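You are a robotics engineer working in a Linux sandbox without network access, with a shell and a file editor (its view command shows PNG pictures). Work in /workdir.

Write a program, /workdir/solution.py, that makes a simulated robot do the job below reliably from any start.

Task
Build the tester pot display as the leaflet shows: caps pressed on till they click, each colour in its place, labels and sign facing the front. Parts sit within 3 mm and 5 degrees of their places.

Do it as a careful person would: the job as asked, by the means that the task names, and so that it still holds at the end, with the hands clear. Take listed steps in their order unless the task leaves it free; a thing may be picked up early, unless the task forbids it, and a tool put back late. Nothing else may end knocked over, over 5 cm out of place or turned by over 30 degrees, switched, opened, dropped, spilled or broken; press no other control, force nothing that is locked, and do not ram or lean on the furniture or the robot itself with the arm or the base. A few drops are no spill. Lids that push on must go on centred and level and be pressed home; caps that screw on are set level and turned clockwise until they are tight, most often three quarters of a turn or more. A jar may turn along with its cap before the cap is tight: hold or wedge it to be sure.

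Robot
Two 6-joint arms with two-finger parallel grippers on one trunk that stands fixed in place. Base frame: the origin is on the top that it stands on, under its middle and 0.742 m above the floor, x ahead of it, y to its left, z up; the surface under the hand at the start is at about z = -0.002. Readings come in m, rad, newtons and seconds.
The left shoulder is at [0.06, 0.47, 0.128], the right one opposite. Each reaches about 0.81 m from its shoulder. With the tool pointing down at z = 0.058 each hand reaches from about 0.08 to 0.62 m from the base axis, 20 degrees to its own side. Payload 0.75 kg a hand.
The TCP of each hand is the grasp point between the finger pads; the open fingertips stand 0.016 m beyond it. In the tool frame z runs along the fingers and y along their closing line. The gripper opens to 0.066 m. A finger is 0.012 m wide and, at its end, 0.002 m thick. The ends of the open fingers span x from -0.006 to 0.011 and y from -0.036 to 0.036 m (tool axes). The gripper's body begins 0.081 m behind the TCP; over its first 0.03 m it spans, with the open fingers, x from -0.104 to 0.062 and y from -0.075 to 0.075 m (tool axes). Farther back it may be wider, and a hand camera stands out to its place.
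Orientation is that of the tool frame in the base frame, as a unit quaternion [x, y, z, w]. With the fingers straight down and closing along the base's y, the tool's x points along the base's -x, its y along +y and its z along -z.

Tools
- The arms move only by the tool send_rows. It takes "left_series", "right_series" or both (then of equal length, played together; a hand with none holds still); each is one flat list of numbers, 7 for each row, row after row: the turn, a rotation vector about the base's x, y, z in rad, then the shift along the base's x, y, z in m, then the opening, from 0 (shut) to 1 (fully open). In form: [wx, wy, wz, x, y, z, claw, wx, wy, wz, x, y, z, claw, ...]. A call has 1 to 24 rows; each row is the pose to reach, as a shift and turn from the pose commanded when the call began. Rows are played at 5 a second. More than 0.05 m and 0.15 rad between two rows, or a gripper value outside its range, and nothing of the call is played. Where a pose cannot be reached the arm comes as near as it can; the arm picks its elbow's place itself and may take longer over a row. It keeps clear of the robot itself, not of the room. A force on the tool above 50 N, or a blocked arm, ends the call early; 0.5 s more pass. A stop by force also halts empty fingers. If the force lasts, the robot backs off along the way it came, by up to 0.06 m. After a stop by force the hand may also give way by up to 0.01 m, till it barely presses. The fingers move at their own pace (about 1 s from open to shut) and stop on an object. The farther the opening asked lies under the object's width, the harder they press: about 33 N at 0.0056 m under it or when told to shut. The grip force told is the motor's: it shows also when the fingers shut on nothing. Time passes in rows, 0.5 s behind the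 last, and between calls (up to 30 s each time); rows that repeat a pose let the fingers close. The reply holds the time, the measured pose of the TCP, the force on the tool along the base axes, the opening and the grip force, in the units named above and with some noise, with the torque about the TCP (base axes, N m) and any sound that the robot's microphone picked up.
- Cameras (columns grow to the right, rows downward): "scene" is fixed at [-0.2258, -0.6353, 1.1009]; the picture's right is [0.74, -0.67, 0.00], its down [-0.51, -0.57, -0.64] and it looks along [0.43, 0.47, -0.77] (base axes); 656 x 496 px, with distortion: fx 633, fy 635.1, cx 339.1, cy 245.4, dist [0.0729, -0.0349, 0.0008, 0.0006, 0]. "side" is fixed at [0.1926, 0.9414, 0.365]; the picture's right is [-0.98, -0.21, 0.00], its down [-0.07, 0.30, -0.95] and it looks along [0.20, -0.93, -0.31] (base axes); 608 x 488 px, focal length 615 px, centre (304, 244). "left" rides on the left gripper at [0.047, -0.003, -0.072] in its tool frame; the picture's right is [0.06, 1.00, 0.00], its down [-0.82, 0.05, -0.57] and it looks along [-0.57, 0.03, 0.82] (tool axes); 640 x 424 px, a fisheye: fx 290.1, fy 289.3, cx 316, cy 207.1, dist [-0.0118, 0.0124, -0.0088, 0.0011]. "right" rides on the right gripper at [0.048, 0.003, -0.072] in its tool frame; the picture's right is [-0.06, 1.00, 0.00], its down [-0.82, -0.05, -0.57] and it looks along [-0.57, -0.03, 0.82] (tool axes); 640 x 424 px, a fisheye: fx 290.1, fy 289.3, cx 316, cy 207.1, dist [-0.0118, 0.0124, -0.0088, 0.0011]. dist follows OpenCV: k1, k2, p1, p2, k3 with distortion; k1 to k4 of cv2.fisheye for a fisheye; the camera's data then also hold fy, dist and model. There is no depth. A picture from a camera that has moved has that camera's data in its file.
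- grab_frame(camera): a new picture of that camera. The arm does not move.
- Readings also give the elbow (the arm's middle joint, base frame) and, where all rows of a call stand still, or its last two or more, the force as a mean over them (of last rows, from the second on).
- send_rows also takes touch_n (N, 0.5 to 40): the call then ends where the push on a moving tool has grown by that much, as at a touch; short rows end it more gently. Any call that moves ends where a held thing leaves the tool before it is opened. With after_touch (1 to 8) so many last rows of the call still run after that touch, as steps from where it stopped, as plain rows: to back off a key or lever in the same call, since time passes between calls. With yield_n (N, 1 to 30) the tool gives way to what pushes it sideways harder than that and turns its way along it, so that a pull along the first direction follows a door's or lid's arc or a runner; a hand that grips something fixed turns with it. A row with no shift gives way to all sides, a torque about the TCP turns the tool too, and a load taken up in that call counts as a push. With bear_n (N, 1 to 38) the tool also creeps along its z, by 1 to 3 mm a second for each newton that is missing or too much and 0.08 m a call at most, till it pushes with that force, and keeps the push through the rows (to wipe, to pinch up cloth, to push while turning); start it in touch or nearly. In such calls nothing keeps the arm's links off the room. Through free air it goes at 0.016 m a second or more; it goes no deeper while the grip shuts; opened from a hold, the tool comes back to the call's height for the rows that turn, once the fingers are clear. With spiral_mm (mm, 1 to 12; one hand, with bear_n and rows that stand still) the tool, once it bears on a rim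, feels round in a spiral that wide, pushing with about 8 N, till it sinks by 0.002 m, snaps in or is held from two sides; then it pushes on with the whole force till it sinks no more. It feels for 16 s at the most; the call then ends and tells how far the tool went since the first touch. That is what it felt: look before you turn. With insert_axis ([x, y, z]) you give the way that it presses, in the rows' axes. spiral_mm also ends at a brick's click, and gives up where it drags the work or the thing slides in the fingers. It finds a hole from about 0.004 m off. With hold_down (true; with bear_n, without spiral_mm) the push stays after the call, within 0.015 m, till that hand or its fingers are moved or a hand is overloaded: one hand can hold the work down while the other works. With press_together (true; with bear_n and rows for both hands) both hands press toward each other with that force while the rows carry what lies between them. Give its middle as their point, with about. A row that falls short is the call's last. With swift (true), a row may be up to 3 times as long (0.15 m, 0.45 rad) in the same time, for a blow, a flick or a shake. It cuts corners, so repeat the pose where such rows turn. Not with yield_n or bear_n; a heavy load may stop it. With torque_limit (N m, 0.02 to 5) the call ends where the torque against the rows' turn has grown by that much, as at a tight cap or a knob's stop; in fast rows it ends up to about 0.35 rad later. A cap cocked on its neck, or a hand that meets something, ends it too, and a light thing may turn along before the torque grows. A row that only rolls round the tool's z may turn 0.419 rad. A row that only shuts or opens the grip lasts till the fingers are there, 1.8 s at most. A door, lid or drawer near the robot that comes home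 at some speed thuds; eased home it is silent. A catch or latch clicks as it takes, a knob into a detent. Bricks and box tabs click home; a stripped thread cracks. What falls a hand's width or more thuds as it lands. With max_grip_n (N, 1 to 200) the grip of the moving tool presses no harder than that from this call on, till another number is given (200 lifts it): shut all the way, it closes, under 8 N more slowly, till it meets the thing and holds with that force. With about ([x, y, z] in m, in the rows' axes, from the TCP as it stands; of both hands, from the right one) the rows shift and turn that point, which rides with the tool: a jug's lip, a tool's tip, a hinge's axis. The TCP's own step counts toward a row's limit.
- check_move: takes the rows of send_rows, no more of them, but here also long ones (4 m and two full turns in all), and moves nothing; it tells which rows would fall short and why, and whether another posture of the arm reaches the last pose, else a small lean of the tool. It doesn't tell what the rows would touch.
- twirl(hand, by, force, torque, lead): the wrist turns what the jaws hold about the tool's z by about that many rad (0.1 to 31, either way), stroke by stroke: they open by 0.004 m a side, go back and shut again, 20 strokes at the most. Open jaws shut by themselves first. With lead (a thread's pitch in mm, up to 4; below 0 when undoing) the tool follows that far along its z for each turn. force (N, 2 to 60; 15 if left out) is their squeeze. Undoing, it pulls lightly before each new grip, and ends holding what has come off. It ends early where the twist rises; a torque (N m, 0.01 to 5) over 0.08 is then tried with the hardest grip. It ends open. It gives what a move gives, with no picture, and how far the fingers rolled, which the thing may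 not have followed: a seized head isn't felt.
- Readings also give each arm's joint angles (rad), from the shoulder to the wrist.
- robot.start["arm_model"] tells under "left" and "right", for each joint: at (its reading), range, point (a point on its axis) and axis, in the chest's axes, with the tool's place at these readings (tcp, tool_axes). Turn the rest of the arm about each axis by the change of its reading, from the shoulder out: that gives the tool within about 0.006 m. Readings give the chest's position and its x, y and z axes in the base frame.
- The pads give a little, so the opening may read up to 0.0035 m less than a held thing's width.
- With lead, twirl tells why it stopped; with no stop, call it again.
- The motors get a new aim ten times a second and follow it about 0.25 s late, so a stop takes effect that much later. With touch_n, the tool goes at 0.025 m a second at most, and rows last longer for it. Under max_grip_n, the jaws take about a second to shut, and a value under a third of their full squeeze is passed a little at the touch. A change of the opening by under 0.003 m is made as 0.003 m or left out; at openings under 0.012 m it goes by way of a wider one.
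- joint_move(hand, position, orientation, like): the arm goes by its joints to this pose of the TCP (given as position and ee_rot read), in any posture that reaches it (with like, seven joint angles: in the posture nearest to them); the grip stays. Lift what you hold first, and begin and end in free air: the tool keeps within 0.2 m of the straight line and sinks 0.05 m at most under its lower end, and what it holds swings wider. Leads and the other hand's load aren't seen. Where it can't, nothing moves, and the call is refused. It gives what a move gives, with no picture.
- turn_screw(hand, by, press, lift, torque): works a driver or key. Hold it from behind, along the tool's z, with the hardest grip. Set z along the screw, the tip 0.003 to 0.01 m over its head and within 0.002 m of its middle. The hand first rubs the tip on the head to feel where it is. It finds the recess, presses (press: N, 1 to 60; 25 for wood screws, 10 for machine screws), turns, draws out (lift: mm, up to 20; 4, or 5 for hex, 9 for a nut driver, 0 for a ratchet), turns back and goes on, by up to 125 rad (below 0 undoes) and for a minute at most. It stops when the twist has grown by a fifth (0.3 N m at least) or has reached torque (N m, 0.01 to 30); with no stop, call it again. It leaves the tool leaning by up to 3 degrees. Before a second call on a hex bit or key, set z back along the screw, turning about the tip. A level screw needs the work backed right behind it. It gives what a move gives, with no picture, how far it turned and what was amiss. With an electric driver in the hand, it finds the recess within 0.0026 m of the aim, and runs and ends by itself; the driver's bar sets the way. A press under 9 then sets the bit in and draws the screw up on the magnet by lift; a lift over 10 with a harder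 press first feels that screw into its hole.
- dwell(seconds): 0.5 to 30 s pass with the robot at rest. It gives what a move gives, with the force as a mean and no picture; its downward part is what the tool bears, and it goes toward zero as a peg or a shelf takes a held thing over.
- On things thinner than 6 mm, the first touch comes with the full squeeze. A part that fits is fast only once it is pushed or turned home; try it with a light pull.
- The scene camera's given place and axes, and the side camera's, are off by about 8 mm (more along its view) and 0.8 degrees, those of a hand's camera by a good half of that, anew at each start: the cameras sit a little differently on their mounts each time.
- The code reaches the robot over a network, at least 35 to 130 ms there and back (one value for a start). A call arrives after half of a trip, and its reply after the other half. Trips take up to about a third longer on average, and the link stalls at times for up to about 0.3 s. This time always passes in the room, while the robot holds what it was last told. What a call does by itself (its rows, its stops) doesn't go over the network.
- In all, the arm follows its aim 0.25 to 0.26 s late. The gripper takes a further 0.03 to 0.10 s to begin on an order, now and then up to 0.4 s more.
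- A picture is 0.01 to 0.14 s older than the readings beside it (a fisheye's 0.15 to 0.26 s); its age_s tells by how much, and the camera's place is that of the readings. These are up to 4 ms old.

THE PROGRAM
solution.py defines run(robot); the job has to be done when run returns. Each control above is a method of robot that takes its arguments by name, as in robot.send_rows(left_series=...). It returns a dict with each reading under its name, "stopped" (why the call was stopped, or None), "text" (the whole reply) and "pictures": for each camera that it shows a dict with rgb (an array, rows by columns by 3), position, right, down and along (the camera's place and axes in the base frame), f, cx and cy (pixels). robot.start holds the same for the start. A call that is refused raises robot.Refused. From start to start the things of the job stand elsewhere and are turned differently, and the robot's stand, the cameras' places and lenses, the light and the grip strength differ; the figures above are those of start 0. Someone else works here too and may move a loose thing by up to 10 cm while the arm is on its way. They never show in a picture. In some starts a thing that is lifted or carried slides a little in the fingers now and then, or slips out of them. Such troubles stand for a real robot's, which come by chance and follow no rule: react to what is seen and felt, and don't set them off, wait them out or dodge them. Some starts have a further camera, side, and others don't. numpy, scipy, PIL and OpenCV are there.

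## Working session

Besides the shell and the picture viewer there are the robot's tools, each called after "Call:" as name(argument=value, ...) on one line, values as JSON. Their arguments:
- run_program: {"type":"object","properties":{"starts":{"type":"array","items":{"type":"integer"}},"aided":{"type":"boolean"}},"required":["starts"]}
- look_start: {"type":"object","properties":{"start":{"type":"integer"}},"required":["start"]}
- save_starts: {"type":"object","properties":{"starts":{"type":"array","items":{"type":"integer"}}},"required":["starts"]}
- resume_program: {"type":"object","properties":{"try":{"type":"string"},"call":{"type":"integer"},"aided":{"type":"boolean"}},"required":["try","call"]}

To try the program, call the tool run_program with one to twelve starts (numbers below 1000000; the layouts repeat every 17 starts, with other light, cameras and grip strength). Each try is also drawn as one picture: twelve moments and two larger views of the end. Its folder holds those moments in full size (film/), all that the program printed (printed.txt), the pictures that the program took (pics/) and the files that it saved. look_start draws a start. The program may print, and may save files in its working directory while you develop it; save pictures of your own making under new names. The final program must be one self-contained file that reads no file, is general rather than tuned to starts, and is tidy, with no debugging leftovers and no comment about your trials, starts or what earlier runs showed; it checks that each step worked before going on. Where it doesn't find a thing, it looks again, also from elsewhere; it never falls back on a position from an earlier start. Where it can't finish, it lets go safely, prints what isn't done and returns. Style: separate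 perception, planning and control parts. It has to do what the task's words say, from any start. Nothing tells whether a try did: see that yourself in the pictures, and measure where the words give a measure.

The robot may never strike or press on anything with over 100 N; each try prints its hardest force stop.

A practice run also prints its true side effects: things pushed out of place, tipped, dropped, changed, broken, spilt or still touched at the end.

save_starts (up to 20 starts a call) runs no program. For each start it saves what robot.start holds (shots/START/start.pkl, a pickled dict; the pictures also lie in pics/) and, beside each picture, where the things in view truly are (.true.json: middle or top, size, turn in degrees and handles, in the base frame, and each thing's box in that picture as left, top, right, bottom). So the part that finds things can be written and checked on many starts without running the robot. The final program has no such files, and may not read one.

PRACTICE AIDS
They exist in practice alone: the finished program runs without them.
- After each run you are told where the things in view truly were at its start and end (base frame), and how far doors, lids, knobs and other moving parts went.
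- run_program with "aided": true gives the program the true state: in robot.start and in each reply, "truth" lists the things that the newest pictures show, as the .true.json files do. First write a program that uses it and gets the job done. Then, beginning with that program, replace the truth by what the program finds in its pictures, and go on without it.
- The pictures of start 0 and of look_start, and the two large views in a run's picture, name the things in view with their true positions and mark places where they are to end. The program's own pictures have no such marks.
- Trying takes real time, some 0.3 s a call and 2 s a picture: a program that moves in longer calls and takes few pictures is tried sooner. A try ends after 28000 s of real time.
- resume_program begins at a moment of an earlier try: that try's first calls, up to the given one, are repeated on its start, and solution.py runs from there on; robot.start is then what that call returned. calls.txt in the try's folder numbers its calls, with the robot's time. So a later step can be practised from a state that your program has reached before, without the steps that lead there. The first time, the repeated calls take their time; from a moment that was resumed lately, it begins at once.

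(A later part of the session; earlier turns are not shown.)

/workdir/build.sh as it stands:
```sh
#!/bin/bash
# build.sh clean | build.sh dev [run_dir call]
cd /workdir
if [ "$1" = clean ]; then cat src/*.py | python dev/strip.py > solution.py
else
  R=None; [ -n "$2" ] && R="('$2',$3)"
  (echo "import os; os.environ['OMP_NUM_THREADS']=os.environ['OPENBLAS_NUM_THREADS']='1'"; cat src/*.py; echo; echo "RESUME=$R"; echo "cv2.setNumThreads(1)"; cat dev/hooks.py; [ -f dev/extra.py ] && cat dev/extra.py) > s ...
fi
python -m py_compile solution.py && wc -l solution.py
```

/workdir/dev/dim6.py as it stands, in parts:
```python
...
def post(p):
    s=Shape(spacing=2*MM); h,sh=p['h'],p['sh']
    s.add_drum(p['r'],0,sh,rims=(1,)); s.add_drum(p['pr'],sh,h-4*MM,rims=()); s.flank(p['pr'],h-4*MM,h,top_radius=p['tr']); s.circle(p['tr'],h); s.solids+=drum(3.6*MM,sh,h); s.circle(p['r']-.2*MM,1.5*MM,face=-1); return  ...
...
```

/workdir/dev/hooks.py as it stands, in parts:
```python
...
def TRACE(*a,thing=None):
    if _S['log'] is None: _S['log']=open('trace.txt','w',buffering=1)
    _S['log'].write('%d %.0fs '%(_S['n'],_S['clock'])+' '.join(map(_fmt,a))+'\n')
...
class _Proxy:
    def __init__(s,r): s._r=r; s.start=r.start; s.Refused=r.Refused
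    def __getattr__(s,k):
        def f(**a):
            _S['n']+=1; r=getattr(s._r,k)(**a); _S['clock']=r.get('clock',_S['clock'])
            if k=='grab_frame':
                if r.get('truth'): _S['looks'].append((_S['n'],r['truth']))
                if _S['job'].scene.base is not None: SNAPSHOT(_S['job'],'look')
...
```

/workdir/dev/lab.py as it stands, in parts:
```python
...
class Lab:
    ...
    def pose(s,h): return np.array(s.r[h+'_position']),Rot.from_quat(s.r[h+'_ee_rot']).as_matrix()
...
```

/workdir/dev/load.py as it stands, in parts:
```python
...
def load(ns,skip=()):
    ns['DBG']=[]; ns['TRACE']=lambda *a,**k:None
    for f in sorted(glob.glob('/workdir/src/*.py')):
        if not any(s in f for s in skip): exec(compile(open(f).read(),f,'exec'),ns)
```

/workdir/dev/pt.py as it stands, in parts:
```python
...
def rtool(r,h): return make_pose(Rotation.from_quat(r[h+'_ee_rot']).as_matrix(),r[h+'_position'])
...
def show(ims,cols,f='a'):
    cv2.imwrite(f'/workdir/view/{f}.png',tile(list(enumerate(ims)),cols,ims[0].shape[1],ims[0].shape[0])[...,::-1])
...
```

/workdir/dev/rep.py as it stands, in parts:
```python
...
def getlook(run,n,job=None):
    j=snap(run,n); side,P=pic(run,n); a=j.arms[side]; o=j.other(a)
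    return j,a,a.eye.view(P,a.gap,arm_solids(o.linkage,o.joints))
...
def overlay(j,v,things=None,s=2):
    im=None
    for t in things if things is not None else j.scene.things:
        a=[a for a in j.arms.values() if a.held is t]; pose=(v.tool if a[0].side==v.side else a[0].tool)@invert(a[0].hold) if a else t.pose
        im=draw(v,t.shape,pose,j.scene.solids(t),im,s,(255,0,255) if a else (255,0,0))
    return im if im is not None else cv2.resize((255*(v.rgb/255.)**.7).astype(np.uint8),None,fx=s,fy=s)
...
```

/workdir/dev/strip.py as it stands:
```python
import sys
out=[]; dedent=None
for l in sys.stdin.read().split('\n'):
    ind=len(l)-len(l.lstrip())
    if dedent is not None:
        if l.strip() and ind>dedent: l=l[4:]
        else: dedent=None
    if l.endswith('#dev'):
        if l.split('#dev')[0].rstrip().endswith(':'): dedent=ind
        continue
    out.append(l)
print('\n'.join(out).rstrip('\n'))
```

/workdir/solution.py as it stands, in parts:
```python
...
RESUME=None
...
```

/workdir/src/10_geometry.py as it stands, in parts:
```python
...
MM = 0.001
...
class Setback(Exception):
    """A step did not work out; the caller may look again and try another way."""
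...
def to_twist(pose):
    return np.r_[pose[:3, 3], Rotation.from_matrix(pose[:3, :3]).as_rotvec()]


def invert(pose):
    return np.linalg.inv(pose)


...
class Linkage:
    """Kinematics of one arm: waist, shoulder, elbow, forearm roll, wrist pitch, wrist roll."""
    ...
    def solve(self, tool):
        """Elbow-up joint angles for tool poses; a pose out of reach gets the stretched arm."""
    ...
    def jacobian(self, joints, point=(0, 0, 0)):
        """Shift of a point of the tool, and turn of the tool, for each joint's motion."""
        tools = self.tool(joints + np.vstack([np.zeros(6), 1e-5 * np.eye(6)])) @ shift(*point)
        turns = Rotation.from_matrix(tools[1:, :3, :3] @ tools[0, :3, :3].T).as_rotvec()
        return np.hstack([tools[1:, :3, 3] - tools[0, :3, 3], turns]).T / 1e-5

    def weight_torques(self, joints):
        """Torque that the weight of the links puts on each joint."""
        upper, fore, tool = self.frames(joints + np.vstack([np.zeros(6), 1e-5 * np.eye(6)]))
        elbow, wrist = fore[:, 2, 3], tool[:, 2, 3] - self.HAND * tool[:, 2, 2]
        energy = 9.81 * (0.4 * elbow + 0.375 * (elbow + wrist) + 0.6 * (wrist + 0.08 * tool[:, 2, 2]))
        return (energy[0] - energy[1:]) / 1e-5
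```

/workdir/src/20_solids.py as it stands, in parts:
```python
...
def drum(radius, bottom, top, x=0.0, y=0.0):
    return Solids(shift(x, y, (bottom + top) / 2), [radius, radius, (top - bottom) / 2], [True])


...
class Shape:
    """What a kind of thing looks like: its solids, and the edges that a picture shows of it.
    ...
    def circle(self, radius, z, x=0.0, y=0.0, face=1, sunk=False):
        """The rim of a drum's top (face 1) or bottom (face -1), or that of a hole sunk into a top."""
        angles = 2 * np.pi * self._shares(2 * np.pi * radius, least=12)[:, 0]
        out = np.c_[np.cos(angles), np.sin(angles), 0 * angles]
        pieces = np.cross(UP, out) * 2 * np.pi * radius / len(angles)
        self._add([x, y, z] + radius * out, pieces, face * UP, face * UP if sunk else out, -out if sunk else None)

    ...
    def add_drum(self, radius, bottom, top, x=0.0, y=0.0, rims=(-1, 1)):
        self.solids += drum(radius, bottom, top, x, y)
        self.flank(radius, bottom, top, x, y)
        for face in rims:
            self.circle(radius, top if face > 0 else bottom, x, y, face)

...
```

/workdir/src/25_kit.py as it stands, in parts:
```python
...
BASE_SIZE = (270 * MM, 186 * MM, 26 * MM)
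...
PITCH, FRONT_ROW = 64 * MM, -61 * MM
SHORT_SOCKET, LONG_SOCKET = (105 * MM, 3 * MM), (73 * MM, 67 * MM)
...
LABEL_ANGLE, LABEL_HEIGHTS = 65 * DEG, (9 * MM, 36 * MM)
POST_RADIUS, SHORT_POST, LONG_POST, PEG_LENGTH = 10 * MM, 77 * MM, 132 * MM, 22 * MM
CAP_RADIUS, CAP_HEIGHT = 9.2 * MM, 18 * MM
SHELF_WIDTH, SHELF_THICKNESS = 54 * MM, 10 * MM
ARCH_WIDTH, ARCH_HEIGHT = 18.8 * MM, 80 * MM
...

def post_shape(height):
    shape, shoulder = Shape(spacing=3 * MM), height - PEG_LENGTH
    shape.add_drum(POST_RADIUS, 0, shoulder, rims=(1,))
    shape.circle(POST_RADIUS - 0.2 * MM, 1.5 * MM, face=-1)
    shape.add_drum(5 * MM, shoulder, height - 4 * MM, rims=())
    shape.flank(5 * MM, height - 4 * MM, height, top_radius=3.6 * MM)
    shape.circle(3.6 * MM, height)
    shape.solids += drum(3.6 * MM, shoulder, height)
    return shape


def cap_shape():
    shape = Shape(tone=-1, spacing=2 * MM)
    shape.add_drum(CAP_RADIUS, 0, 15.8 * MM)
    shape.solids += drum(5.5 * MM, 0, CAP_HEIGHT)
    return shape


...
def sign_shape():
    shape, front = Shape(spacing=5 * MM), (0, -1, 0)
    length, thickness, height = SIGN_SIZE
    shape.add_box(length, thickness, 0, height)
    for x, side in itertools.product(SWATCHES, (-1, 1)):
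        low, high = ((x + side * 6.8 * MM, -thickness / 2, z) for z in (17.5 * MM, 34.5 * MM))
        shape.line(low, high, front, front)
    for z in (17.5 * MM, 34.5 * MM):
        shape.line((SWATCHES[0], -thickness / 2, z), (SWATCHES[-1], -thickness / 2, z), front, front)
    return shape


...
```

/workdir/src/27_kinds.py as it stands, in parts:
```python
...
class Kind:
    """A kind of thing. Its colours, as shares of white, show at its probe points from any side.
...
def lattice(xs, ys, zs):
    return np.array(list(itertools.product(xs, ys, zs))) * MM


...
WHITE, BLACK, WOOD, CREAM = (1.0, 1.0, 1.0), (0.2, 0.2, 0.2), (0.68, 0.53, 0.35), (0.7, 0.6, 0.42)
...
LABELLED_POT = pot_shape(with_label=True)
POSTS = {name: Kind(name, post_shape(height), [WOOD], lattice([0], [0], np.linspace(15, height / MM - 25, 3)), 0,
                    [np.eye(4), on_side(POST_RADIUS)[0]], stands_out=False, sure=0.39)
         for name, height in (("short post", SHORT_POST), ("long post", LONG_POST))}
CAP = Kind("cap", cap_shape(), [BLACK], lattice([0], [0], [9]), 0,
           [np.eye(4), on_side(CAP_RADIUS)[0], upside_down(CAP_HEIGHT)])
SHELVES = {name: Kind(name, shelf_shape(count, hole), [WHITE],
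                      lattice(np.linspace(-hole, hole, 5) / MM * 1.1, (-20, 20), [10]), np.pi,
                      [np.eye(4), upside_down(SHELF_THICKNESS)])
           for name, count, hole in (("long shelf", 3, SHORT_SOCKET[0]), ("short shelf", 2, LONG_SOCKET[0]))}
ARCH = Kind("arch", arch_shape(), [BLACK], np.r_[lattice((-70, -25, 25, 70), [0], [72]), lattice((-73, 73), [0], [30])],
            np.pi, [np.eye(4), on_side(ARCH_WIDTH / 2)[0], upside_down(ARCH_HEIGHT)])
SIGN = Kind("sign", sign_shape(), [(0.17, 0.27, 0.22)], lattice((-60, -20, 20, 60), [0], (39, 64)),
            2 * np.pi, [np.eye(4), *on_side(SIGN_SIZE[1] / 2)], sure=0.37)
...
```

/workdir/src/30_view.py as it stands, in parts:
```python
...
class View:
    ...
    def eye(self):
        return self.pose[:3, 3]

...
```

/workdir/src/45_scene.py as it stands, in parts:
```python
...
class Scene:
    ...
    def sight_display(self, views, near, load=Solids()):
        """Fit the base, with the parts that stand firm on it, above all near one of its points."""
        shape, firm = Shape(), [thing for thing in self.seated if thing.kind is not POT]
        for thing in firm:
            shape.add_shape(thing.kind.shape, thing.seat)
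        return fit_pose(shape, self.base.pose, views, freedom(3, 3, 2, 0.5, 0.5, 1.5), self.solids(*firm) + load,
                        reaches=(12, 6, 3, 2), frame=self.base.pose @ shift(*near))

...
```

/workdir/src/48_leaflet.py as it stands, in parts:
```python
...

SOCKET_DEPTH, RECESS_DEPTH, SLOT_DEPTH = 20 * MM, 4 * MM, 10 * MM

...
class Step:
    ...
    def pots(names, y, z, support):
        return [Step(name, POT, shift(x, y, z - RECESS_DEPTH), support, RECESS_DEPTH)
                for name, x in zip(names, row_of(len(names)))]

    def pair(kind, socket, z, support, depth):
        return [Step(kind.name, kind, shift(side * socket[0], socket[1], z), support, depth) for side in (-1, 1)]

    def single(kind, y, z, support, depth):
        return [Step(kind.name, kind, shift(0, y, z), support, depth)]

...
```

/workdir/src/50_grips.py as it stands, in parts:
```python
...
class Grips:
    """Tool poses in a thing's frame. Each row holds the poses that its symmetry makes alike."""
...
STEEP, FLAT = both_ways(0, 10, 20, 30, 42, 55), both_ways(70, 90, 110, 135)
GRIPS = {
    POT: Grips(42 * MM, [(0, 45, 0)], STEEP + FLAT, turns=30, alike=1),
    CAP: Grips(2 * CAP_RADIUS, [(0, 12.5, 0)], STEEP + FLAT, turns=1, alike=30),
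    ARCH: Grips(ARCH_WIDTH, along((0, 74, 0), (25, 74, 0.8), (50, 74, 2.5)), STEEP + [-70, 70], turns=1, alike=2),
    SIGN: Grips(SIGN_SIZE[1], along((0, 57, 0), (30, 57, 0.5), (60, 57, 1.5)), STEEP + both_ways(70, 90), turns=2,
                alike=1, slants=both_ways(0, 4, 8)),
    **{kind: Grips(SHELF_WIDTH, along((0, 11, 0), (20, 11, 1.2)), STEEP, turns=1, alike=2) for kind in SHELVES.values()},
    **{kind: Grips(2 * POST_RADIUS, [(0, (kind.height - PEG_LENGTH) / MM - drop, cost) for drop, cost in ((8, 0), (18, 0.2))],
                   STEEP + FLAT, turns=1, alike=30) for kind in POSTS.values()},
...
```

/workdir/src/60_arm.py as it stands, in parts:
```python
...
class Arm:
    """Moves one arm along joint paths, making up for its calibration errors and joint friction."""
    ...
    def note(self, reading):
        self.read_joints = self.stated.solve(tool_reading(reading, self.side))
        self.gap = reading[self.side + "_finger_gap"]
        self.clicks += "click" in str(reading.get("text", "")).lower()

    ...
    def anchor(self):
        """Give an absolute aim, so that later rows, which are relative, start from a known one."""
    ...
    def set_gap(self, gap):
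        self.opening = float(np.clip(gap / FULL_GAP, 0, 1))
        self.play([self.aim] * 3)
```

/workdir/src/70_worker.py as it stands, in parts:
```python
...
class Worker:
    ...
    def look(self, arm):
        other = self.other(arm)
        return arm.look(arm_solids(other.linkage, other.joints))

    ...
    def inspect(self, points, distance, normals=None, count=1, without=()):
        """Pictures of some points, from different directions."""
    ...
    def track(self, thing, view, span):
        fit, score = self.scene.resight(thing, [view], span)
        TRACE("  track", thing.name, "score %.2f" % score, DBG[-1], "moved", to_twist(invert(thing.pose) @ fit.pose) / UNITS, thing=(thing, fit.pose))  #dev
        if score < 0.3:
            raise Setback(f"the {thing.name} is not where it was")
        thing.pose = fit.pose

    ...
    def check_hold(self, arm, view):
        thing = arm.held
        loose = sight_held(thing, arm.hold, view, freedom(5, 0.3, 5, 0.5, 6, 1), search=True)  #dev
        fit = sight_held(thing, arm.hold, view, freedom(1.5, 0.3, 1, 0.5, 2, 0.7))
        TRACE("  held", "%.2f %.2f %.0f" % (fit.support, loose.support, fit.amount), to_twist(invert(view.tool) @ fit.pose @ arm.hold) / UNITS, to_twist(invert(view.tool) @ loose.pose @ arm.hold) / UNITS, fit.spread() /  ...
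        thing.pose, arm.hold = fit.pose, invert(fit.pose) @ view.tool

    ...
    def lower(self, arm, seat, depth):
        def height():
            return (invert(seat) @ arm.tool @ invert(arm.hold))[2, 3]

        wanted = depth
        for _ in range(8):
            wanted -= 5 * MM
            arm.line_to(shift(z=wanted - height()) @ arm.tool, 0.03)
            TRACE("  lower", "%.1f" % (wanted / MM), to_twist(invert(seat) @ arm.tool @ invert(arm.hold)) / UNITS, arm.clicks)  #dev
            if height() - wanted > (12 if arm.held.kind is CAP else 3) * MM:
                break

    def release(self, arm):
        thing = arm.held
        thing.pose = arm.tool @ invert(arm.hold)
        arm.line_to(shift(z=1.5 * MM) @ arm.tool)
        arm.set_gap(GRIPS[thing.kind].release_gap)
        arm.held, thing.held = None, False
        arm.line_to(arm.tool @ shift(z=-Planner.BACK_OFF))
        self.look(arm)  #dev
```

View /workdir/view/a.png

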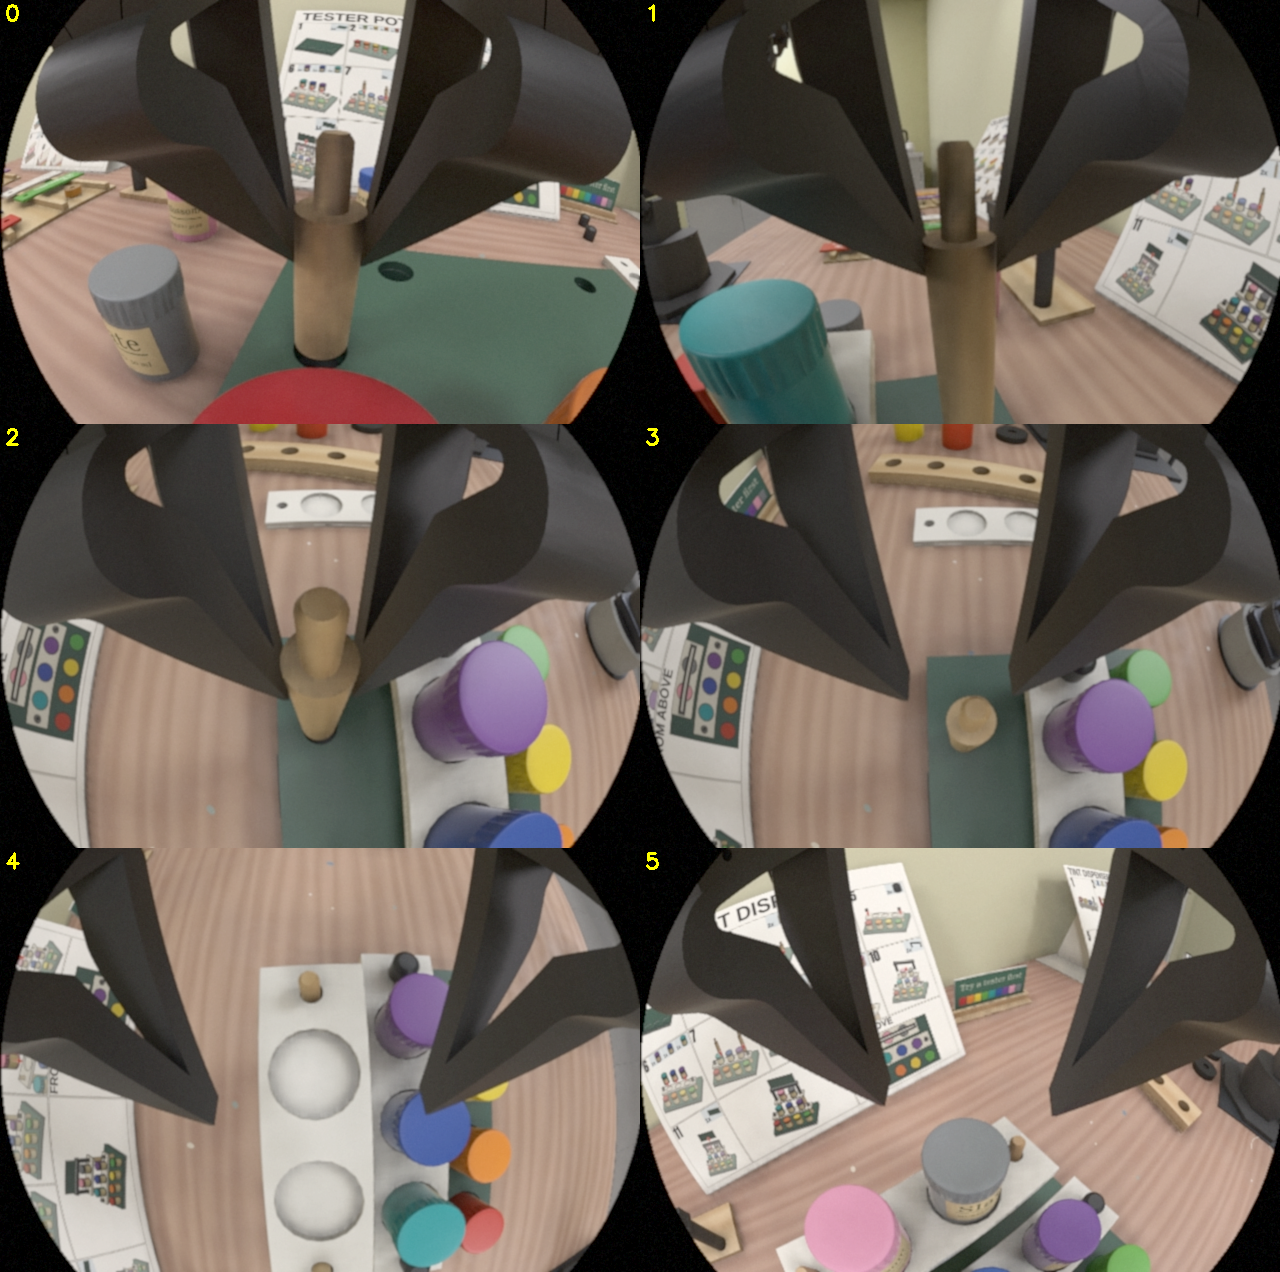

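```bash
cd /workdir && python - <<'E'
p='src/25_kit.py'; s=open(p).read()
s=s.replace("POST_RADIUS, SHORT_POST, LONG_POST, PEG_LENGTH = 10 * MM, 77 * MM, 132 * MM, 22 * MM","POST_RADIUS, PEG_RADIUS = 10 * MM, 5 * MM\nSHORT_POST, LONG_POST = (56 * MM, 77 * MM), (106 * MM, 132 * MM)")
a=s.index('def post_shape'); b=s.index('def cap_shape')
s=s[:a]+'''def post_shape(shoulder, height):
    shape = Shape(spacing=3 * MM)
    shape.add_drum(POST_RADIUS, 0, shoulder, rims=(1,))
    shape.circle(POST_RADIUS - 0.2 * MM, 1.5 * MM, face=-1)
    shape.add_drum(PEG_RADIUS, shoulder, height - 1.5 * MM, rims=())
    shape.circle(3.6 * MM, height)
    shape.solids += drum(3.6 * MM, shoulder, height)
    return shape


'''+s[b:]
open(p,'w').write(s)
p='src/27_kinds.py'; s=open(p).read()
s=s.replace('''POSTS = {name: Kind(name, post_shape(height), [WOOD], lattice([0], [0], np.linspace(15, height / MM - 25, 3)), 0,''','''POSTS = {name: Kind(name, post_shape(*size), [WOOD], lattice([0], [0], np.linspace(15, size[0] / MM - 4, 3)), 0,''').replace('for name, height in (("short post"','for name, size in (("short post"')
open(p,'w').write(s)
p='src/48_leaflet.py'; s=open(p).read()
s=s.replace("20 * MM, 4 * MM, 10 * MM","16 * MM, 6 * MM, 10 * MM")
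a=s.index('    low, high ='); 
s=s[:a]+'''    low, high = (foot + post[0] + SHELF_THICKNESS for post in (SHORT_POST, LONG_POST))
    short_peg, long_peg = (post[1] - post[0] for post in (SHORT_POST, LONG_POST))
    return (pots(names[:4], FRONT_ROW, BASE_SIZE[2], "base")
            + pair(POSTS["short post"], SHORT_SOCKET, foot, "base", SOCKET_DEPTH)
            + single(SHELVES["long shelf"], SHORT_SOCKET[1], low - SHELF_THICKNESS, "base", short_peg)
            + pair(CAP, SHORT_SOCKET, low, "long shelf", short_peg - SHELF_THICKNESS)
            + pots(names[4:7], SHORT_SOCKET[1], low, "long shelf")
            + pair(POSTS["long post"], LONG_SOCKET, foot, "base", SOCKET_DEPTH)
            + single(SHELVES["short shelf"], LONG_SOCKET[1], high - SHELF_THICKNESS, "base", long_peg)
            + pots(names[7:], LONG_SOCKET[1], high, "short shelf")
            + single(ARCH, LONG_SOCKET[1], high, "short shelf", long_peg - SHELF_THICKNESS)
            + single(SIGN, LONG_SOCKET[1], high + ARCH_HEIGHT - SLOT_DEPTH, "arch", SLOT_DEPTH))
'''
open(p,'w').write(s)
p='src/50_grips.py'; s=open(p).read()
a=s.index('    **{kind: Grips(2 * POST_RADIUS')
s=s[:a]+'''    **{POSTS[name]: Grips(2 * POST_RADIUS, [(0, shoulder / MM - 8, 0), (0, shoulder / MM - 18, 0.2)], STEEP + FLAT,
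                          turns=1, alike=30)
       for name, (shoulder, _) in (("short post", SHORT_POST), ("long post", LONG_POST))},
}
'''
open(p,'w').write(s)
E
cat > dev/stiff.py <<'E'
from pt import *
for s in (0,3):
  D=pickle.load(open(f'/workdir/data/survey{s}.pkl','rb')); X=[]
  for P in D['shots']:
    h=P['h']; r=P['r'][h]; L=Linkage(h); q=L.solve(rtool(r,h)); J=L.jacobian(q)
    X.append((q-P['aim'],J,np.r_[r[h+'_mean force'] if 0 else r[h+'_contact_force'],r[h+'_torque']],L.weight_torques(q)))
  lag,J,W,g=map(np.array,zip(*X))
  def tryit(name,maps,rows=slice(0,3)):
    A=np.concatenate([np.c_[M*l,M[:,1:5]*gg[1:5],M][rows] for M,l,gg in zip(maps,lag,g)]); y=W[:,rows].ravel(); c=np.linalg.lstsq(A,y,rcond=None)[0]
    print(s,name,'res %.2f of %.2f'%(np.std(A@c-y),y.std()),c)
  tryit('pinv3',[np.linalg.pinv(j[:3].T) for j in J])
  for lam in (0,.02,.05,.1):
   for w in (1,.3,.1,.03):
    S=np.diag([1,1,1,w,w,w]); tryit(f'l{lam} w{w}',[S@np.linalg.inv(S@j@j.T@S+lam**2*np.eye(6))@S@j for j in J])
E
cd dev; python stiff.py | sort -k1,1 -k5,5n | awk '{n[$1]++} n[$1]<6'
```

```text
0 pinv3 res 2.33 of 4.18 [ 57.61  33.44 243.81  72.06 165.82   0.    -0.18 -13.25  -3.8   -0.11   0.09   1.59  35.39   0.14   2.15   0.  ]
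0 l0 w0.03 res 1.96 of 4.18 [ 46.5   82.04  -6.34 -56.81  -7.55 -26.8   -0.24  -1.39  13.21   5.32  -0.46  -0.39   3.86  -0.28  -0.35   0.58]
0 l0 w0.1 res 1.96 of 4.18 [ 46.5   82.04  -6.34 -56.81  -7.55 -26.8   -0.24  -1.39  13.21   5.32  -0.46  -0.39   3.86  -0.28  -0.35   0.58]
0 l0 w0.3 res 1.96 of 4.18 [ 46.5   82.04  -6.34 -56.81  -7.55 -26.8   -0.24  -1.39  13.21   5.32  -0.46  -0.39   3.86  -0.28  -0.35   0.58]
0 l0 w1 res 1.96 of 4.18 [ 46.5   82.04  -6.34 -56.81  -7.55 -26.8   -0.24  -1.39  13.21   5.32  -0.46  -0.39   3.86  -0.28  -0.35   0.58]
3 pinv3 res 1.94 of 3.68 [ 96.39  35.14 224.77  53.28  64.53  -0.    -0.16 -10.53  -1.35   2.03   0.11   0.81  28.05  -0.1    1.08   0.  ]
3 l0 w0.03 res 1.33 of 3.68 [ 8.7  77.43  7.99  3.55 44.73 -2.81 -0.22 -0.19  1.23  2.35  0.55 -0.62 -0.04 -0.74 -0.54 -0.62]
3 l0 w0.1 res 1.33 of 3.68 [ 8.7  77.43  7.99  3.55 44.73 -2.81 -0.22 -0.19  1.23  2.35  0.55 -0.62 -0.04 -0.74 -0.54 -0.62]
3 l0 w0.3 res 1.33 of 3.68 [ 8.7  77.43  7.99  3.55 44.73 -2.81 -0.22 -0.19  1.23  2.35  0.55 -0.62 -0.04 -0.74 -0.54 -0.62]
3 l0 w1 res 1.33 of 3.68 [ 8.7  77.43  7.99  3.55 44.73 -2.81 -0.22 -0.19  1.23  2.35  0.55 -0.62 -0.04 -0.74 -0.54 -0.62]
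```

```bash
cd /workdir && cat >> dev/hooks.py <<'E'
_play=Arm.play; _S['rows']=[]
def _logged(s,aims,**k):
    before,aim,t=s.read_joints,s.aim,_S['clock']
    try: _play(s,aims,**k)
    finally:
        r=_S['last']; _S['rows'].append(dict(n=_S['n'],side=s.side,aim0=aim,aims=np.array(aims),before=before,after=s.read_joints,held=s.held and s.held.name,t0=t,t1=_S['clock'],f=r[s.side+'_contact_force'],m=r[s.side+'_torque'],q=r[s.side+'_joint angles']))
        if len(_S['rows'])%20==0: _pk.dump(_S['rows'],open('rows.pkl','wb'))
Arm.play=_logged
E
python - <<'E'
p='/workdir/src/70_worker.py'; s=open(p).read()
s=s.replace('''            if height() - wanted > (12 if arm.held.kind is CAP else 3) * MM:
                break
''','''            if height() - wanted > 3 * MM:
                break
        if arm.held.kind is CAP:
            first = seat[0, 0] * 0 == 0 and not any(t.kind is CAP for t in self.scene.seated)
            for force in (12, 22, 34):
                for options in ([dict(insert_axis=[0, 0, -1])] if first else []) + [dict(insert_axis=[0, 0, -1], spiral_mm=1)]:
                    try:
                        r = arm.robot.send_rows(**{arm.side + "_series": [0, 0, 0, 0, 0, 0, 0] * 10}, bear_n=force, **options)
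                        break
                    except arm.robot.Refused as e:
                        TRACE("refused", e)
                arm.note(r)
                TRACE("  press", force, to_twist(invert(seat) @ arm.tool @ invert(arm.hold)) / UNITS, r[arm.side + "_contact_force"], r["stopped"], [k for k in r if "_" not in k], arm.clicks)
            arm.set_gap(GRIPS[CAP].release_gap)
            arm.anchor()
''').replace("if score < 0.3:","if score < 0.2:")
open(p,'w').write(s)
E
./build.sh dev
```

```text
2135 solution.py
```

Call:
run_program(starts=[0,1,2], aided=true)

```text
start 0: the program ran to its end; ended at 425 s after 256 calls; force stops 0; side effects: none; picture: runs/014_start0/film.png
truly, at the start (base frame, m): display base middle [0.322, 0.086, 0.011], turned -98.0 degrees; short post middle [0.143, -0.366, 0.036], turned 31.0 degrees; short post middle [0.473, -0.057, 0.036], turned 98.0 degrees; long post middle [0.355, -0.324, 0.069], turned -112.0 degrees; long post middle [0.411, -0.346, 0.069], turned -112.0 degrees; long shelf middle [0.324, -0.128, 0.003], turned 170.0 degrees; short shelf middle [0.303, -0.21, 0.003], turned -8.0 degrees; sign arch middle [0.545, 0.35, 0.046], turned -100.0 degrees; header sign middle [0.621, -0.274, 0.038], turned -107.0 degrees; red tester pot middle [0.41, 0.379, 0.024], turned 64.0 degrees; orange tester pot middle [0.49, 0.446, 0.024], turned -126.0 degrees; yellow tester pot middle [0.177, 0.186, 0.024], turned -88.0 degrees; green tester pot middle [0.407, 0.455, 0.024], turned -134.0 degrees; teal tester pot middle [0.293, 0.471, 0.024], turned -67.0 degrees; blue tester pot middle [0.518, 0.142, 0.024], turned -165.0 degrees; purple tester pot middle [0.226, 0.288, 0.024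], turned -66.0 degrees
truly, at the end (base frame, m): display base middle [0.322, 0.086, 0.011], turned -98.0 degrees; short post middle [0.31, -0.018, 0.046], turned -39.0 degrees; short post middle [0.34, 0.19, 0.046], turned 70.0 degrees; long post middle [0.355, -0.324, 0.069], turned -112.0 degrees; long post middle [0.411, -0.346, 0.069], turned -112.0 degrees; long shelf middle [0.325, 0.086, 0.069], turned 82.0 degrees; short shelf middle [0.303, -0.21, 0.003], turned -8.0 degrees; sign arch middle [0.545, 0.35, 0.046], turned -100.0 degrees; header sign middle [0.621, -0.274, 0.038], turned -107.0 degrees; red tester pot middle [0.276, 0.189, 0.044], turned -97.0 degrees; orange tester pot middle [0.268, 0.127, 0.044], turned -101.0 degrees; yellow tester pot middle [0.257, 0.065, 0.044], turned -97.0 degrees; green tester pot middle [0.25, 0.0, 0.044], turned -99.0 degrees; teal tester pot middle [0.293, 0.471, 0.024], turned -67.0 degrees; blue tester pot middle [0.518, 0.142, 0.024], turned -165.0 degrees; purple tester pot middle [0.226, 0.288, 0.024], turned -66.0 degrees
the cap is not where it was
cpu 30

start 1: the program ran to its end; ended at 498 s after 304 calls; force stops 0; side effects: show cap0 is still touched; picture: runs/014_start1/film.png
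truly, at the start (base frame, m): display base middle [0.247, 0.014, 0.011], turned 95.0 degrees; short post middle [0.34, -0.421, 0.036], turned -58.0 degrees; short post middle [0.486, -0.404, 0.036], turned -17.0 degrees; long post middle [0.364, -0.358, 0.069], turned -89.0 degrees; long post middle [0.424, -0.357, 0.069], turned -89.0 degrees; long shelf middle [0.381, -0.195, 0.003], turned 0.0 degrees; short shelf middle [0.114, -0.248, 0.003], turned 171.0 degrees; sign arch middle [0.471, 0.319, 0.046], turned -89.0 degrees; header sign middle [0.556, -0.291, 0.038], turned -93.0 degrees; red tester pot middle [0.303, 0.326, 0.024], turned -68.0 degrees; orange tester pot middle [0.379, 0.399, 0.024], turned -114.0 degrees; yellow tester pot middle [0.102, 0.173, 0.024], turned 3.0 degrees; green tester pot middle [0.304, 0.392, 0.024], turned -86.0 degrees; teal tester pot middle [0.166, 0.33, 0.024], turned -81.0 degrees; blue tester pot middle [0.39, 0.178, 0.024], turned -162.0 degrees; purple tester pot middle [0.237, 0.246, 0.024], turned -111.0 degrees
truly, at the end (base frame, m): display base middle [0.247, 0.014, 0.011], turned 95.0 degrees; short post middle [0.253, -0.091, 0.046], turned -31.0 degrees; short post middle [0.234, 0.118, 0.046], turned 171.0 degrees; long post middle [0.364, -0.358, 0.069], turned -89.0 degrees; long post middle [0.424, -0.357, 0.069], turned -89.0 degrees; long shelf middle [0.244, 0.013, 0.069], turned 95.0 degrees; short shelf middle [0.114, -0.248, 0.003], turned 171.0 degrees; sign arch middle [0.471, 0.319, 0.046], turned -89.0 degrees; header sign middle [0.556, -0.291, 0.038], turned -93.0 degrees; red tester pot middle [0.316, -0.075, 0.044], turned 94.0 degrees; orange tester pot middle [0.312, -0.013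, 0.044], turned 95.0 degrees; yellow tester pot middle [0.303, 0.051, 0.044], turned 94.0 degrees; green tester pot middle [0.298, 0.115, 0.044], turned 95.0 degrees; teal tester pot middle [0.166, 0.33, 0.024], turned -81.0 degrees; blue tester pot middle [0.39, 0.178, 0.024], turned -162.0 degrees; purple tester pot middle [0.237, 0.246, 0.024], turned -111.0 degrees
the cap cannot be set down from this hold
cpu 30

start 2: the program ran to its end; ended at 325 s after 167 calls; force stops 0; side effects: show green is still touched; picture: runs/014_start2/film.png
truly, at the start (base frame, m): display base middle [0.372, -0.075, 0.009], turned -12.0 degrees; short post middle [0.185, -0.197, 0.035], turned -171.0 degrees; short post middle [0.494, -0.577, 0.035], turned 160.0 degrees; long post middle [0.326, -0.478, 0.067], turned -89.0 degrees; long post middle [0.386, -0.478, 0.067], turned -89.0 degrees; long shelf middle [0.376, -0.238, 0.001], turned 171.0 degrees; short shelf middle [0.272, -0.378, 0.001], turned -7.0 degrees; sign arch middle [0.5, 0.155, 0.044], turned -97.0 degrees; header sign middle [0.536, -0.446, 0.036], turned -63.0 degrees; red tester pot middle [0.351, 0.178, 0.022], turned -94.0 degrees; orange tester pot middle [0.446, 0.269, 0.022], turned -121.0 degrees; yellow tester pot middle [0.174, 0.02, 0.022], turned -85.0 degrees; green tester pot middle [0.362, 0.277, 0.022], turned -93.0 degrees; teal tester pot middle [0.192, 0.321, 0.022], turned 143.0 degrees; blue tester pot middle [0.422, 0.12, 0.022], turned -104.0 degrees; purple tester pot middle [0.267, 0.205, 0.022], turned 47.0 degrees
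truly, at the end (base frame, m): display base middle [0.372, -0.075, 0.009], turned -12.0 degrees; short post middle [0.185, -0.197, 0.035], turned -171.0 degrees; short post middle [0.494, -0.577, 0.035], turned 160.0 degrees; long post middle [0.326, -0.478, 0.067], turned -89.0 degrees; long post middle [0.386, -0.478, 0.067], turned -89.0 degrees; long shelf middle [0.376, -0.238, 0.001], turned 171.0 degrees; short shelf middle [0.272, -0.378, 0.001], turned -7.0 degrees; sign arch middle [0.5, 0.155, 0.044], turned -97.0 degrees; header sign middle [0.536, -0.446, 0.036], turned -63.0 degrees; red tester pot middle [0.265, -0.115, 0.042], turned -10.0 degrees; orange tester pot middle [0.328, -0.129, 0.042], turned -12.0 degrees; yellow tester pot middle [0.391, -0.141, 0.042], turned -11.0 degrees; green tester pot middle [0.362, 0.278, 0.056], turned -93.0 degrees; teal tester pot middle [0.192, 0.321, 0.022], turned 143.0 degrees; blue tester pot middle [0.422, 0.12, 0.022], turned -104.0 degrees; purple tester pot middle [0.267, 0.205, 0.022], turned 47.0 degrees
the green cannot be set down from this hold
cpu 28
```

```bash
cd /workdir && tail -8 runs/014_start0/trace.txt | cut -c1-200; echo; sed -n '/STEP cap/,$p' runs/014_start1/trace.txt | cut -c1-330; echo; tail -8 runs/014_start2/trace.txt | cut -c1-200
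```

```text
246 412s   trim [0.5 1.1 4.7] [0.6 -0.1 -0.3]
248 413s   held 0.87 0.87 139 [0.0 -0.0 -0.0 -0.0 0.0 0.0] [0.0 -0.0 -0.0 -0.0 0.0 0.0] [0.1 0.1 0.3]
248 413s   display 0.87 36 [0.1 0.3 0.1 0.0 -0.1 0.0] [0.9 2.1 0.4]
249 414s   lower 16.0 [-0.6 0.3 19.2 0.2 0.6 -0.1] 0
253 418s snapshot cpu 30
253 418s STEP cap right 3.5 False tilt 55
253 418s   go right 2 [1.0 0.8 1.3 -1.0 1.3 2.0]
256 425s   track cap score 0.07 (0.25 0.11 0.00) moved [4.3 -1.9 0.5 0.1 0.0 0.2]

265 444s STEP cap right 1.1 False tilt 0
265 444s   go right 2 [0.7 0.6 1.2 0.0 1.3 -2.6]
267 449s   track cap score 0.71 (0.88 0.58 0.67) moved [0.8 0.4 2.5 0.0 0.1 0.0]
269 451s   track cap score 0.68 (0.84 0.56 0.72) moved [0.5 -0.0 0.0 -0.1 0.1 0.0]
269 451s   trim [1.4 -0.0 0.8] [0.1 0.2 -0.2]
270 452s   trim [0.7 0.4 1.9] [0.1 0.4 -0.2]
271 453s   trim [-0.1 -0.0 2.3] [0.0 0.8 0.2]
272 455s   gap 17.9 hold off [1.5 -0.4 2.6 -0.1 1.0 0.2]
273 456s   go right 2 [1.1 0.2 1.6 -0.0 1.3 -2.2]
275 460s   held 0.88 0.88 27 [0.4 0.1 0.2 0.1 -0.1 -0.0] [0.4 0.1 0.2 0.1 -0.1 -0.0] [0.2 0.2 0.5]
275 460s   display 0.83 252 [-0.6 -0.1 -0.5 0.0 -0.1 0.0] [0.3 0.3 0.3]
277 462s   held 0.85 0.85 27 [-0.0 0.0 0.0 -0.0 0.1 -0.0] [-0.0 0.0 0.1 -0.0 0.1 -0.0] [0.2 0.2 0.5]
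277 462s   display 0.89 194 [-0.2 -0.1 -0.5 0.0 -0.1 0.0] [0.3 0.3 0.3]
278 463s   trim [-0.4 1.2 0.4] [-0.3 0.1 0.0]
279 464s   trim [-0.2 -0.4 2.4] [-0.4 -0.1 0.0]
280 465s   trim [-0.3 -0.5 2.4] [-0.5 -0.1 0.0]
281 466s   trim [-0.3 -0.5 2.4] [-0.5 -0.1 0.0]
283 467s   held 0.88 0.88 27 [-0.0 0.0 0.1 -0.0 0.1 -0.0] [-0.0 0.0 0.1 -0.0 0.1 -0.0] [0.2 0.2 0.5]
283 467s   display 0.85 192 [0.4 1.1 -0.2 -0.6 -0.1 -0.2] [0.3 0.3 0.3]
284 468s   lower 6.0 [0.1 0.9 6.9 0.1 0.1 -0.0] 0
285 469s   lower 1.0 [0.8 2.1 4.3 0.4 0.0 -0.1] 0
286 471s   press 12 [1.9 3.8 4.1 0.9 -0.2 0.0] [0.2, -0.2, 15.4] None ['stopped', 'text', 'clock', "right joints allow a turn about the tool's z of", 'chest position', 'chest axes', 'truth', 'pictures'] 0
287 474s   press 22 [4.5 5.6 -1.2 2.0 -1.0 0.1] [1.5, -0.8, 25.1] None ['stopped', 'text', 'clock', "right joints allow a turn about the tool's z of", 'chest position', 'chest axes', 'truth', 'pictures'] 0
288 476s   press 34 [8.1 7.5 -1.4 3.1 -1.7 0.2] [2.6, -1.5, 36.1] None ['stopped', 'text', 'clock', "right joints allow a turn about the tool's z of", 'chest position', 'chest axes', 'truth', 'pictures'] 0
294 483s snapshot cpu 30
294 483s STEP cap right 1.7 False tilt 20
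294 483s   go right 1 [0.5 0.6 1.2 -0.2 1.6 -0.5]
296 488s   track cap score 0.74 (0.88 0.62 0.65) moved [0.3 0.9 2.8 -0.0 0.0 -0.0]
298 490s   track cap score 0.74 (0.89 0.62 0.70) moved [-0.5 -0.4 -0.1 0.0 0.0 -0.0]
298 490s   trim [-2.0 -0.9 -0.0] [-0.2 -0.2 -0.0]
299 491s   trim [1.7 1.0 1.5] [0.3 -0.9 0.0]
300 492s   trim [1.1 -0.1 2.0] [-0.0 -0.5 0.2]
301 493s   trim [0.1 0.9 3.6] [-0.2 -0.4 -0.1]
303 496s   gap 17.6 hold off [-2.3 -1.0 3.6 -0.1 -0.5 -0.3]

159 309s STEP green left 3.9 False tilt 55
159 309s   go right 1 [-0.2 -0.6 2.0 0.0 1.7 -0.0]
160 313s   go left 1 [0.0 0.4 1.9 0.8 1.5 -2.4]
162 318s   track green score 0.77 (0.89 0.67 0.74) moved [0.2 1.3 -0.5 0.2 -0.3 0.5]
164 320s   track green score 0.30 (0.69 0.59 0.06) moved [-1.1 -0.8 -0.9 -0.3 0.1 -0.6]
164 320s   trim [0.1 1.5 1.3] [-0.2 0.1 -0.3]
165 321s   trim [0.3 0.3 4.1] [-0.8 0.7 -0.1]
166 323s   gap 40.099999999999994 hold off [3.0 -0.1 2.8 -0.3 1.0 0.1]
```

```bash
cd /workdir/dev && python - <<'E'
from rep import *
ims=[]
for run,n,b in (('014_start0',256,None),('014_start1',283,[]),('014_start1',294,[]),('014_start1',298,[])):
    j,a,v=getlook(run,n); ims.append(overlay(j,v,b,1)[::-1,::-1].copy())
show(ims,2)
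E
```

```text
(no output)
```

View /workdir/view/a.png

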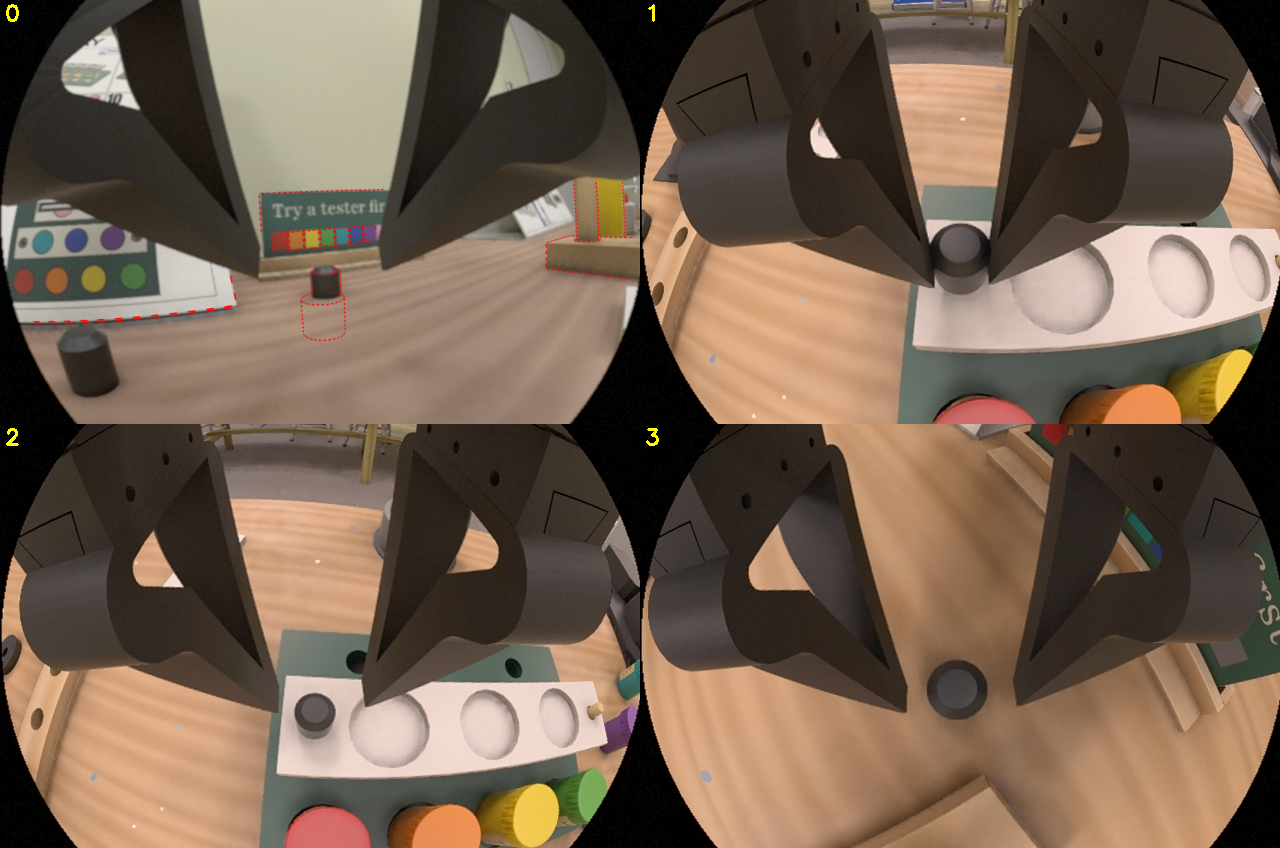

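```bash
cd /workdir && python - <<'E'
p='/workdir/src/70_worker.py'; s=open(p).read()
a=s.index("        if arm.held.kind is CAP:"); b=s.index("    def release")
s=s[:a]+'''        if arm.held.kind is CAP:
            for force in (5, 10, 15, 20, 28, 36):
                r = arm.robot.send_rows(**{arm.side + "_series": [0, 0, 0, 0, 0, 0, 0] * 10}, bear_n=force, insert_axis=[0, 0, -1], hold_down=True)
                arm.note(r)
                TRACE("  press", force, to_twist(invert(seat) @ arm.tool @ invert(arm.hold)) / UNITS, r[arm.side + "_contact_force"], r["stopped"], arm.clicks, arm.gap / MM)
                TRACE([l for l in r["text"].split("\\n") if not l.startswith(("left_", "right_", "chest"))])
                arm.robot.dwell(seconds=0.5)
                view = self.look(arm)
                self.check_hold(arm, view)
                fit = self.scene.sight_display([view], seat[:3, 3] * 0, arm.held.solids)
                TRACE("   true", to_twist(invert(fit.pose @ invert(self.scene.base.pose) @ seat) @ arm.held.pose) / UNITS)
            arm.set_gap(GRIPS[CAP].release_gap)
            arm.anchor()
            self.release(arm)
            self.inspect(seat[None, :3, 3], 0.09, np.array([-self.scene.base.pose[:3, 0]]), count=2, without=[t for t in self.scene.things if t.kind is CAP])
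            raise Setback("end")

'''+s[b:]
open(p,'w').write(s)
E
./build.sh dev 014_start1 265
```

```text
2138 solution.py
```

Call:
resume_program(try="014_start1", call=265, aided=true)

```text
start 1: the program crashed; ended at 444 s after 0 calls; force stops 0; side effects: none; picture: runs/015_start1/film.png
truly, at the start (base frame, m): display base middle [0.247, 0.014, 0.011], turned 95.0 degrees; short post middle [0.34, -0.421, 0.036], turned -58.0 degrees; short post middle [0.486, -0.404, 0.036], turned -17.0 degrees; long post middle [0.364, -0.358, 0.069], turned -89.0 degrees; long post middle [0.424, -0.357, 0.069], turned -89.0 degrees; long shelf middle [0.381, -0.195, 0.003], turned 0.0 degrees; short shelf middle [0.114, -0.248, 0.003], turned 171.0 degrees; sign arch middle [0.471, 0.319, 0.046], turned -89.0 degrees; header sign middle [0.556, -0.291, 0.038], turned -93.0 degrees; red tester pot middle [0.303, 0.326, 0.024], turned -68.0 degrees; orange tester pot middle [0.379, 0.399, 0.024], turned -114.0 degrees; yellow tester pot middle [0.102, 0.173, 0.024], turned 3.0 degrees; green tester pot middle [0.304, 0.392, 0.024], turned -86.0 degrees; teal tester pot middle [0.166, 0.33, 0.024], turned -81.0 degrees; blue tester pot middle [0.39, 0.178, 0.024], turned -162.0 degrees; purple tester pot middle [0.237, 0.246, 0.024], turned -111.0 degrees
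truly, at the end (base frame, m): display base middle [0.247, 0.014, 0.011], turned 95.0 degrees; short post middle [0.253, -0.092, 0.046], turned -35.0 degrees; short post middle [0.234, 0.118, 0.046], turned 171.0 degrees; long post middle [0.364, -0.358, 0.069], turned -89.0 degrees; long post middle [0.424, -0.357, 0.069], turned -89.0 degrees; long shelf middle [0.243, 0.013, 0.069], turned 95.0 degrees; short shelf middle [0.114, -0.248, 0.003], turned 171.0 degrees; sign arch middle [0.471, 0.319, 0.046], turned -89.0 degrees; header sign middle [0.556, -0.291, 0.038], turned -93.0 degrees; red tester pot middle [0.316, -0.075, 0.044], turned 94.0 degrees; orange tester pot middle [0.312, -0.013, 0.044], turned 95.0 degrees; yellow tester pot middle [0.303, 0.051, 0.044], turned 94.0 degrees; green tester pot middle [0.298, 0.115, 0.044], turned 95.0 degrees; teal tester pot middle [0.166, 0.33, 0.024], turned -81.0 degrees; blue tester pot middle [0.39, 0.178, 0.024], turned -162.0 degrees; purple tester pot middle [0.237, 0.246, 0.024], turned -111.0 degrees
cpu 1
Traceback (most recent call last):
  File "solution.py", line 2128, in run
    try: _run(_Proxy(robot))
         ~~~~^^^^^^^^^^^^^^^
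  File "solution.py", line 2068, in run
    job = Job(robot)
  File "solution.py", line 1986, in __init__
    super().__init__(robot)
    ~~~~~~~~~~~~~~~~^^^^^^^
  File "solution.py", line 1839, in __init__
    self.arms = {side: Arm(robot, side) for side in ("left", "right")}
                       ~~~^^^^^^^^^^^^^
  File "solution.py", line 1696, in __init__
    self.eye = Eye(robot.start, side)
               ~~~^^^^^^^^^^^^^^^^^^^
  File "solution.py", line 974, in __init__
    picture = start["pictures"][side]
              ~~~~~~~~~~~~~~~~~^^^^^^
KeyError: 'left'
```

```bash
cd /workdir && python - <<'E'
p='dev/hooks.py'; s=open(p).read()
s=s.replace("    def __init__(s,r): s._r=r; s.start=r.start; s.Refused=r.Refused\n",'''    def __init__(s,r):
        s._r=r; s.start=dict(r.start); s.Refused=r.Refused
        if RESUME:
            import json
            s.start['pictures']={h:dict(json.load(open('/workdir/runs/%s/pics/000_%s.json'%(RESUME[0],h))),rgb=np.zeros((424,640,3),np.uint8)) for h in('left','right')}
''')
open(p,'w').write(s)
E
cat runs/014_start1/pics/000_left.json; ./build.sh dev 014_start1 265
```

```text
{"position": [0.2825, 0.1307, 0.2906], "right": [-0.0585, 0.9983, 0.0084], "down": [0.8207, 0.0433, 0.5697], "along": [0.5683, 0.0402, -0.8218], "f": 290.1, "cx": 316.0, "cy": 207.1, "fy": 289.3, "dist": [-0.0118, 0.0124, -0.0088, 0.0011], "model": "fisheye", "age_s": 0.17}2142 solution.py
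```

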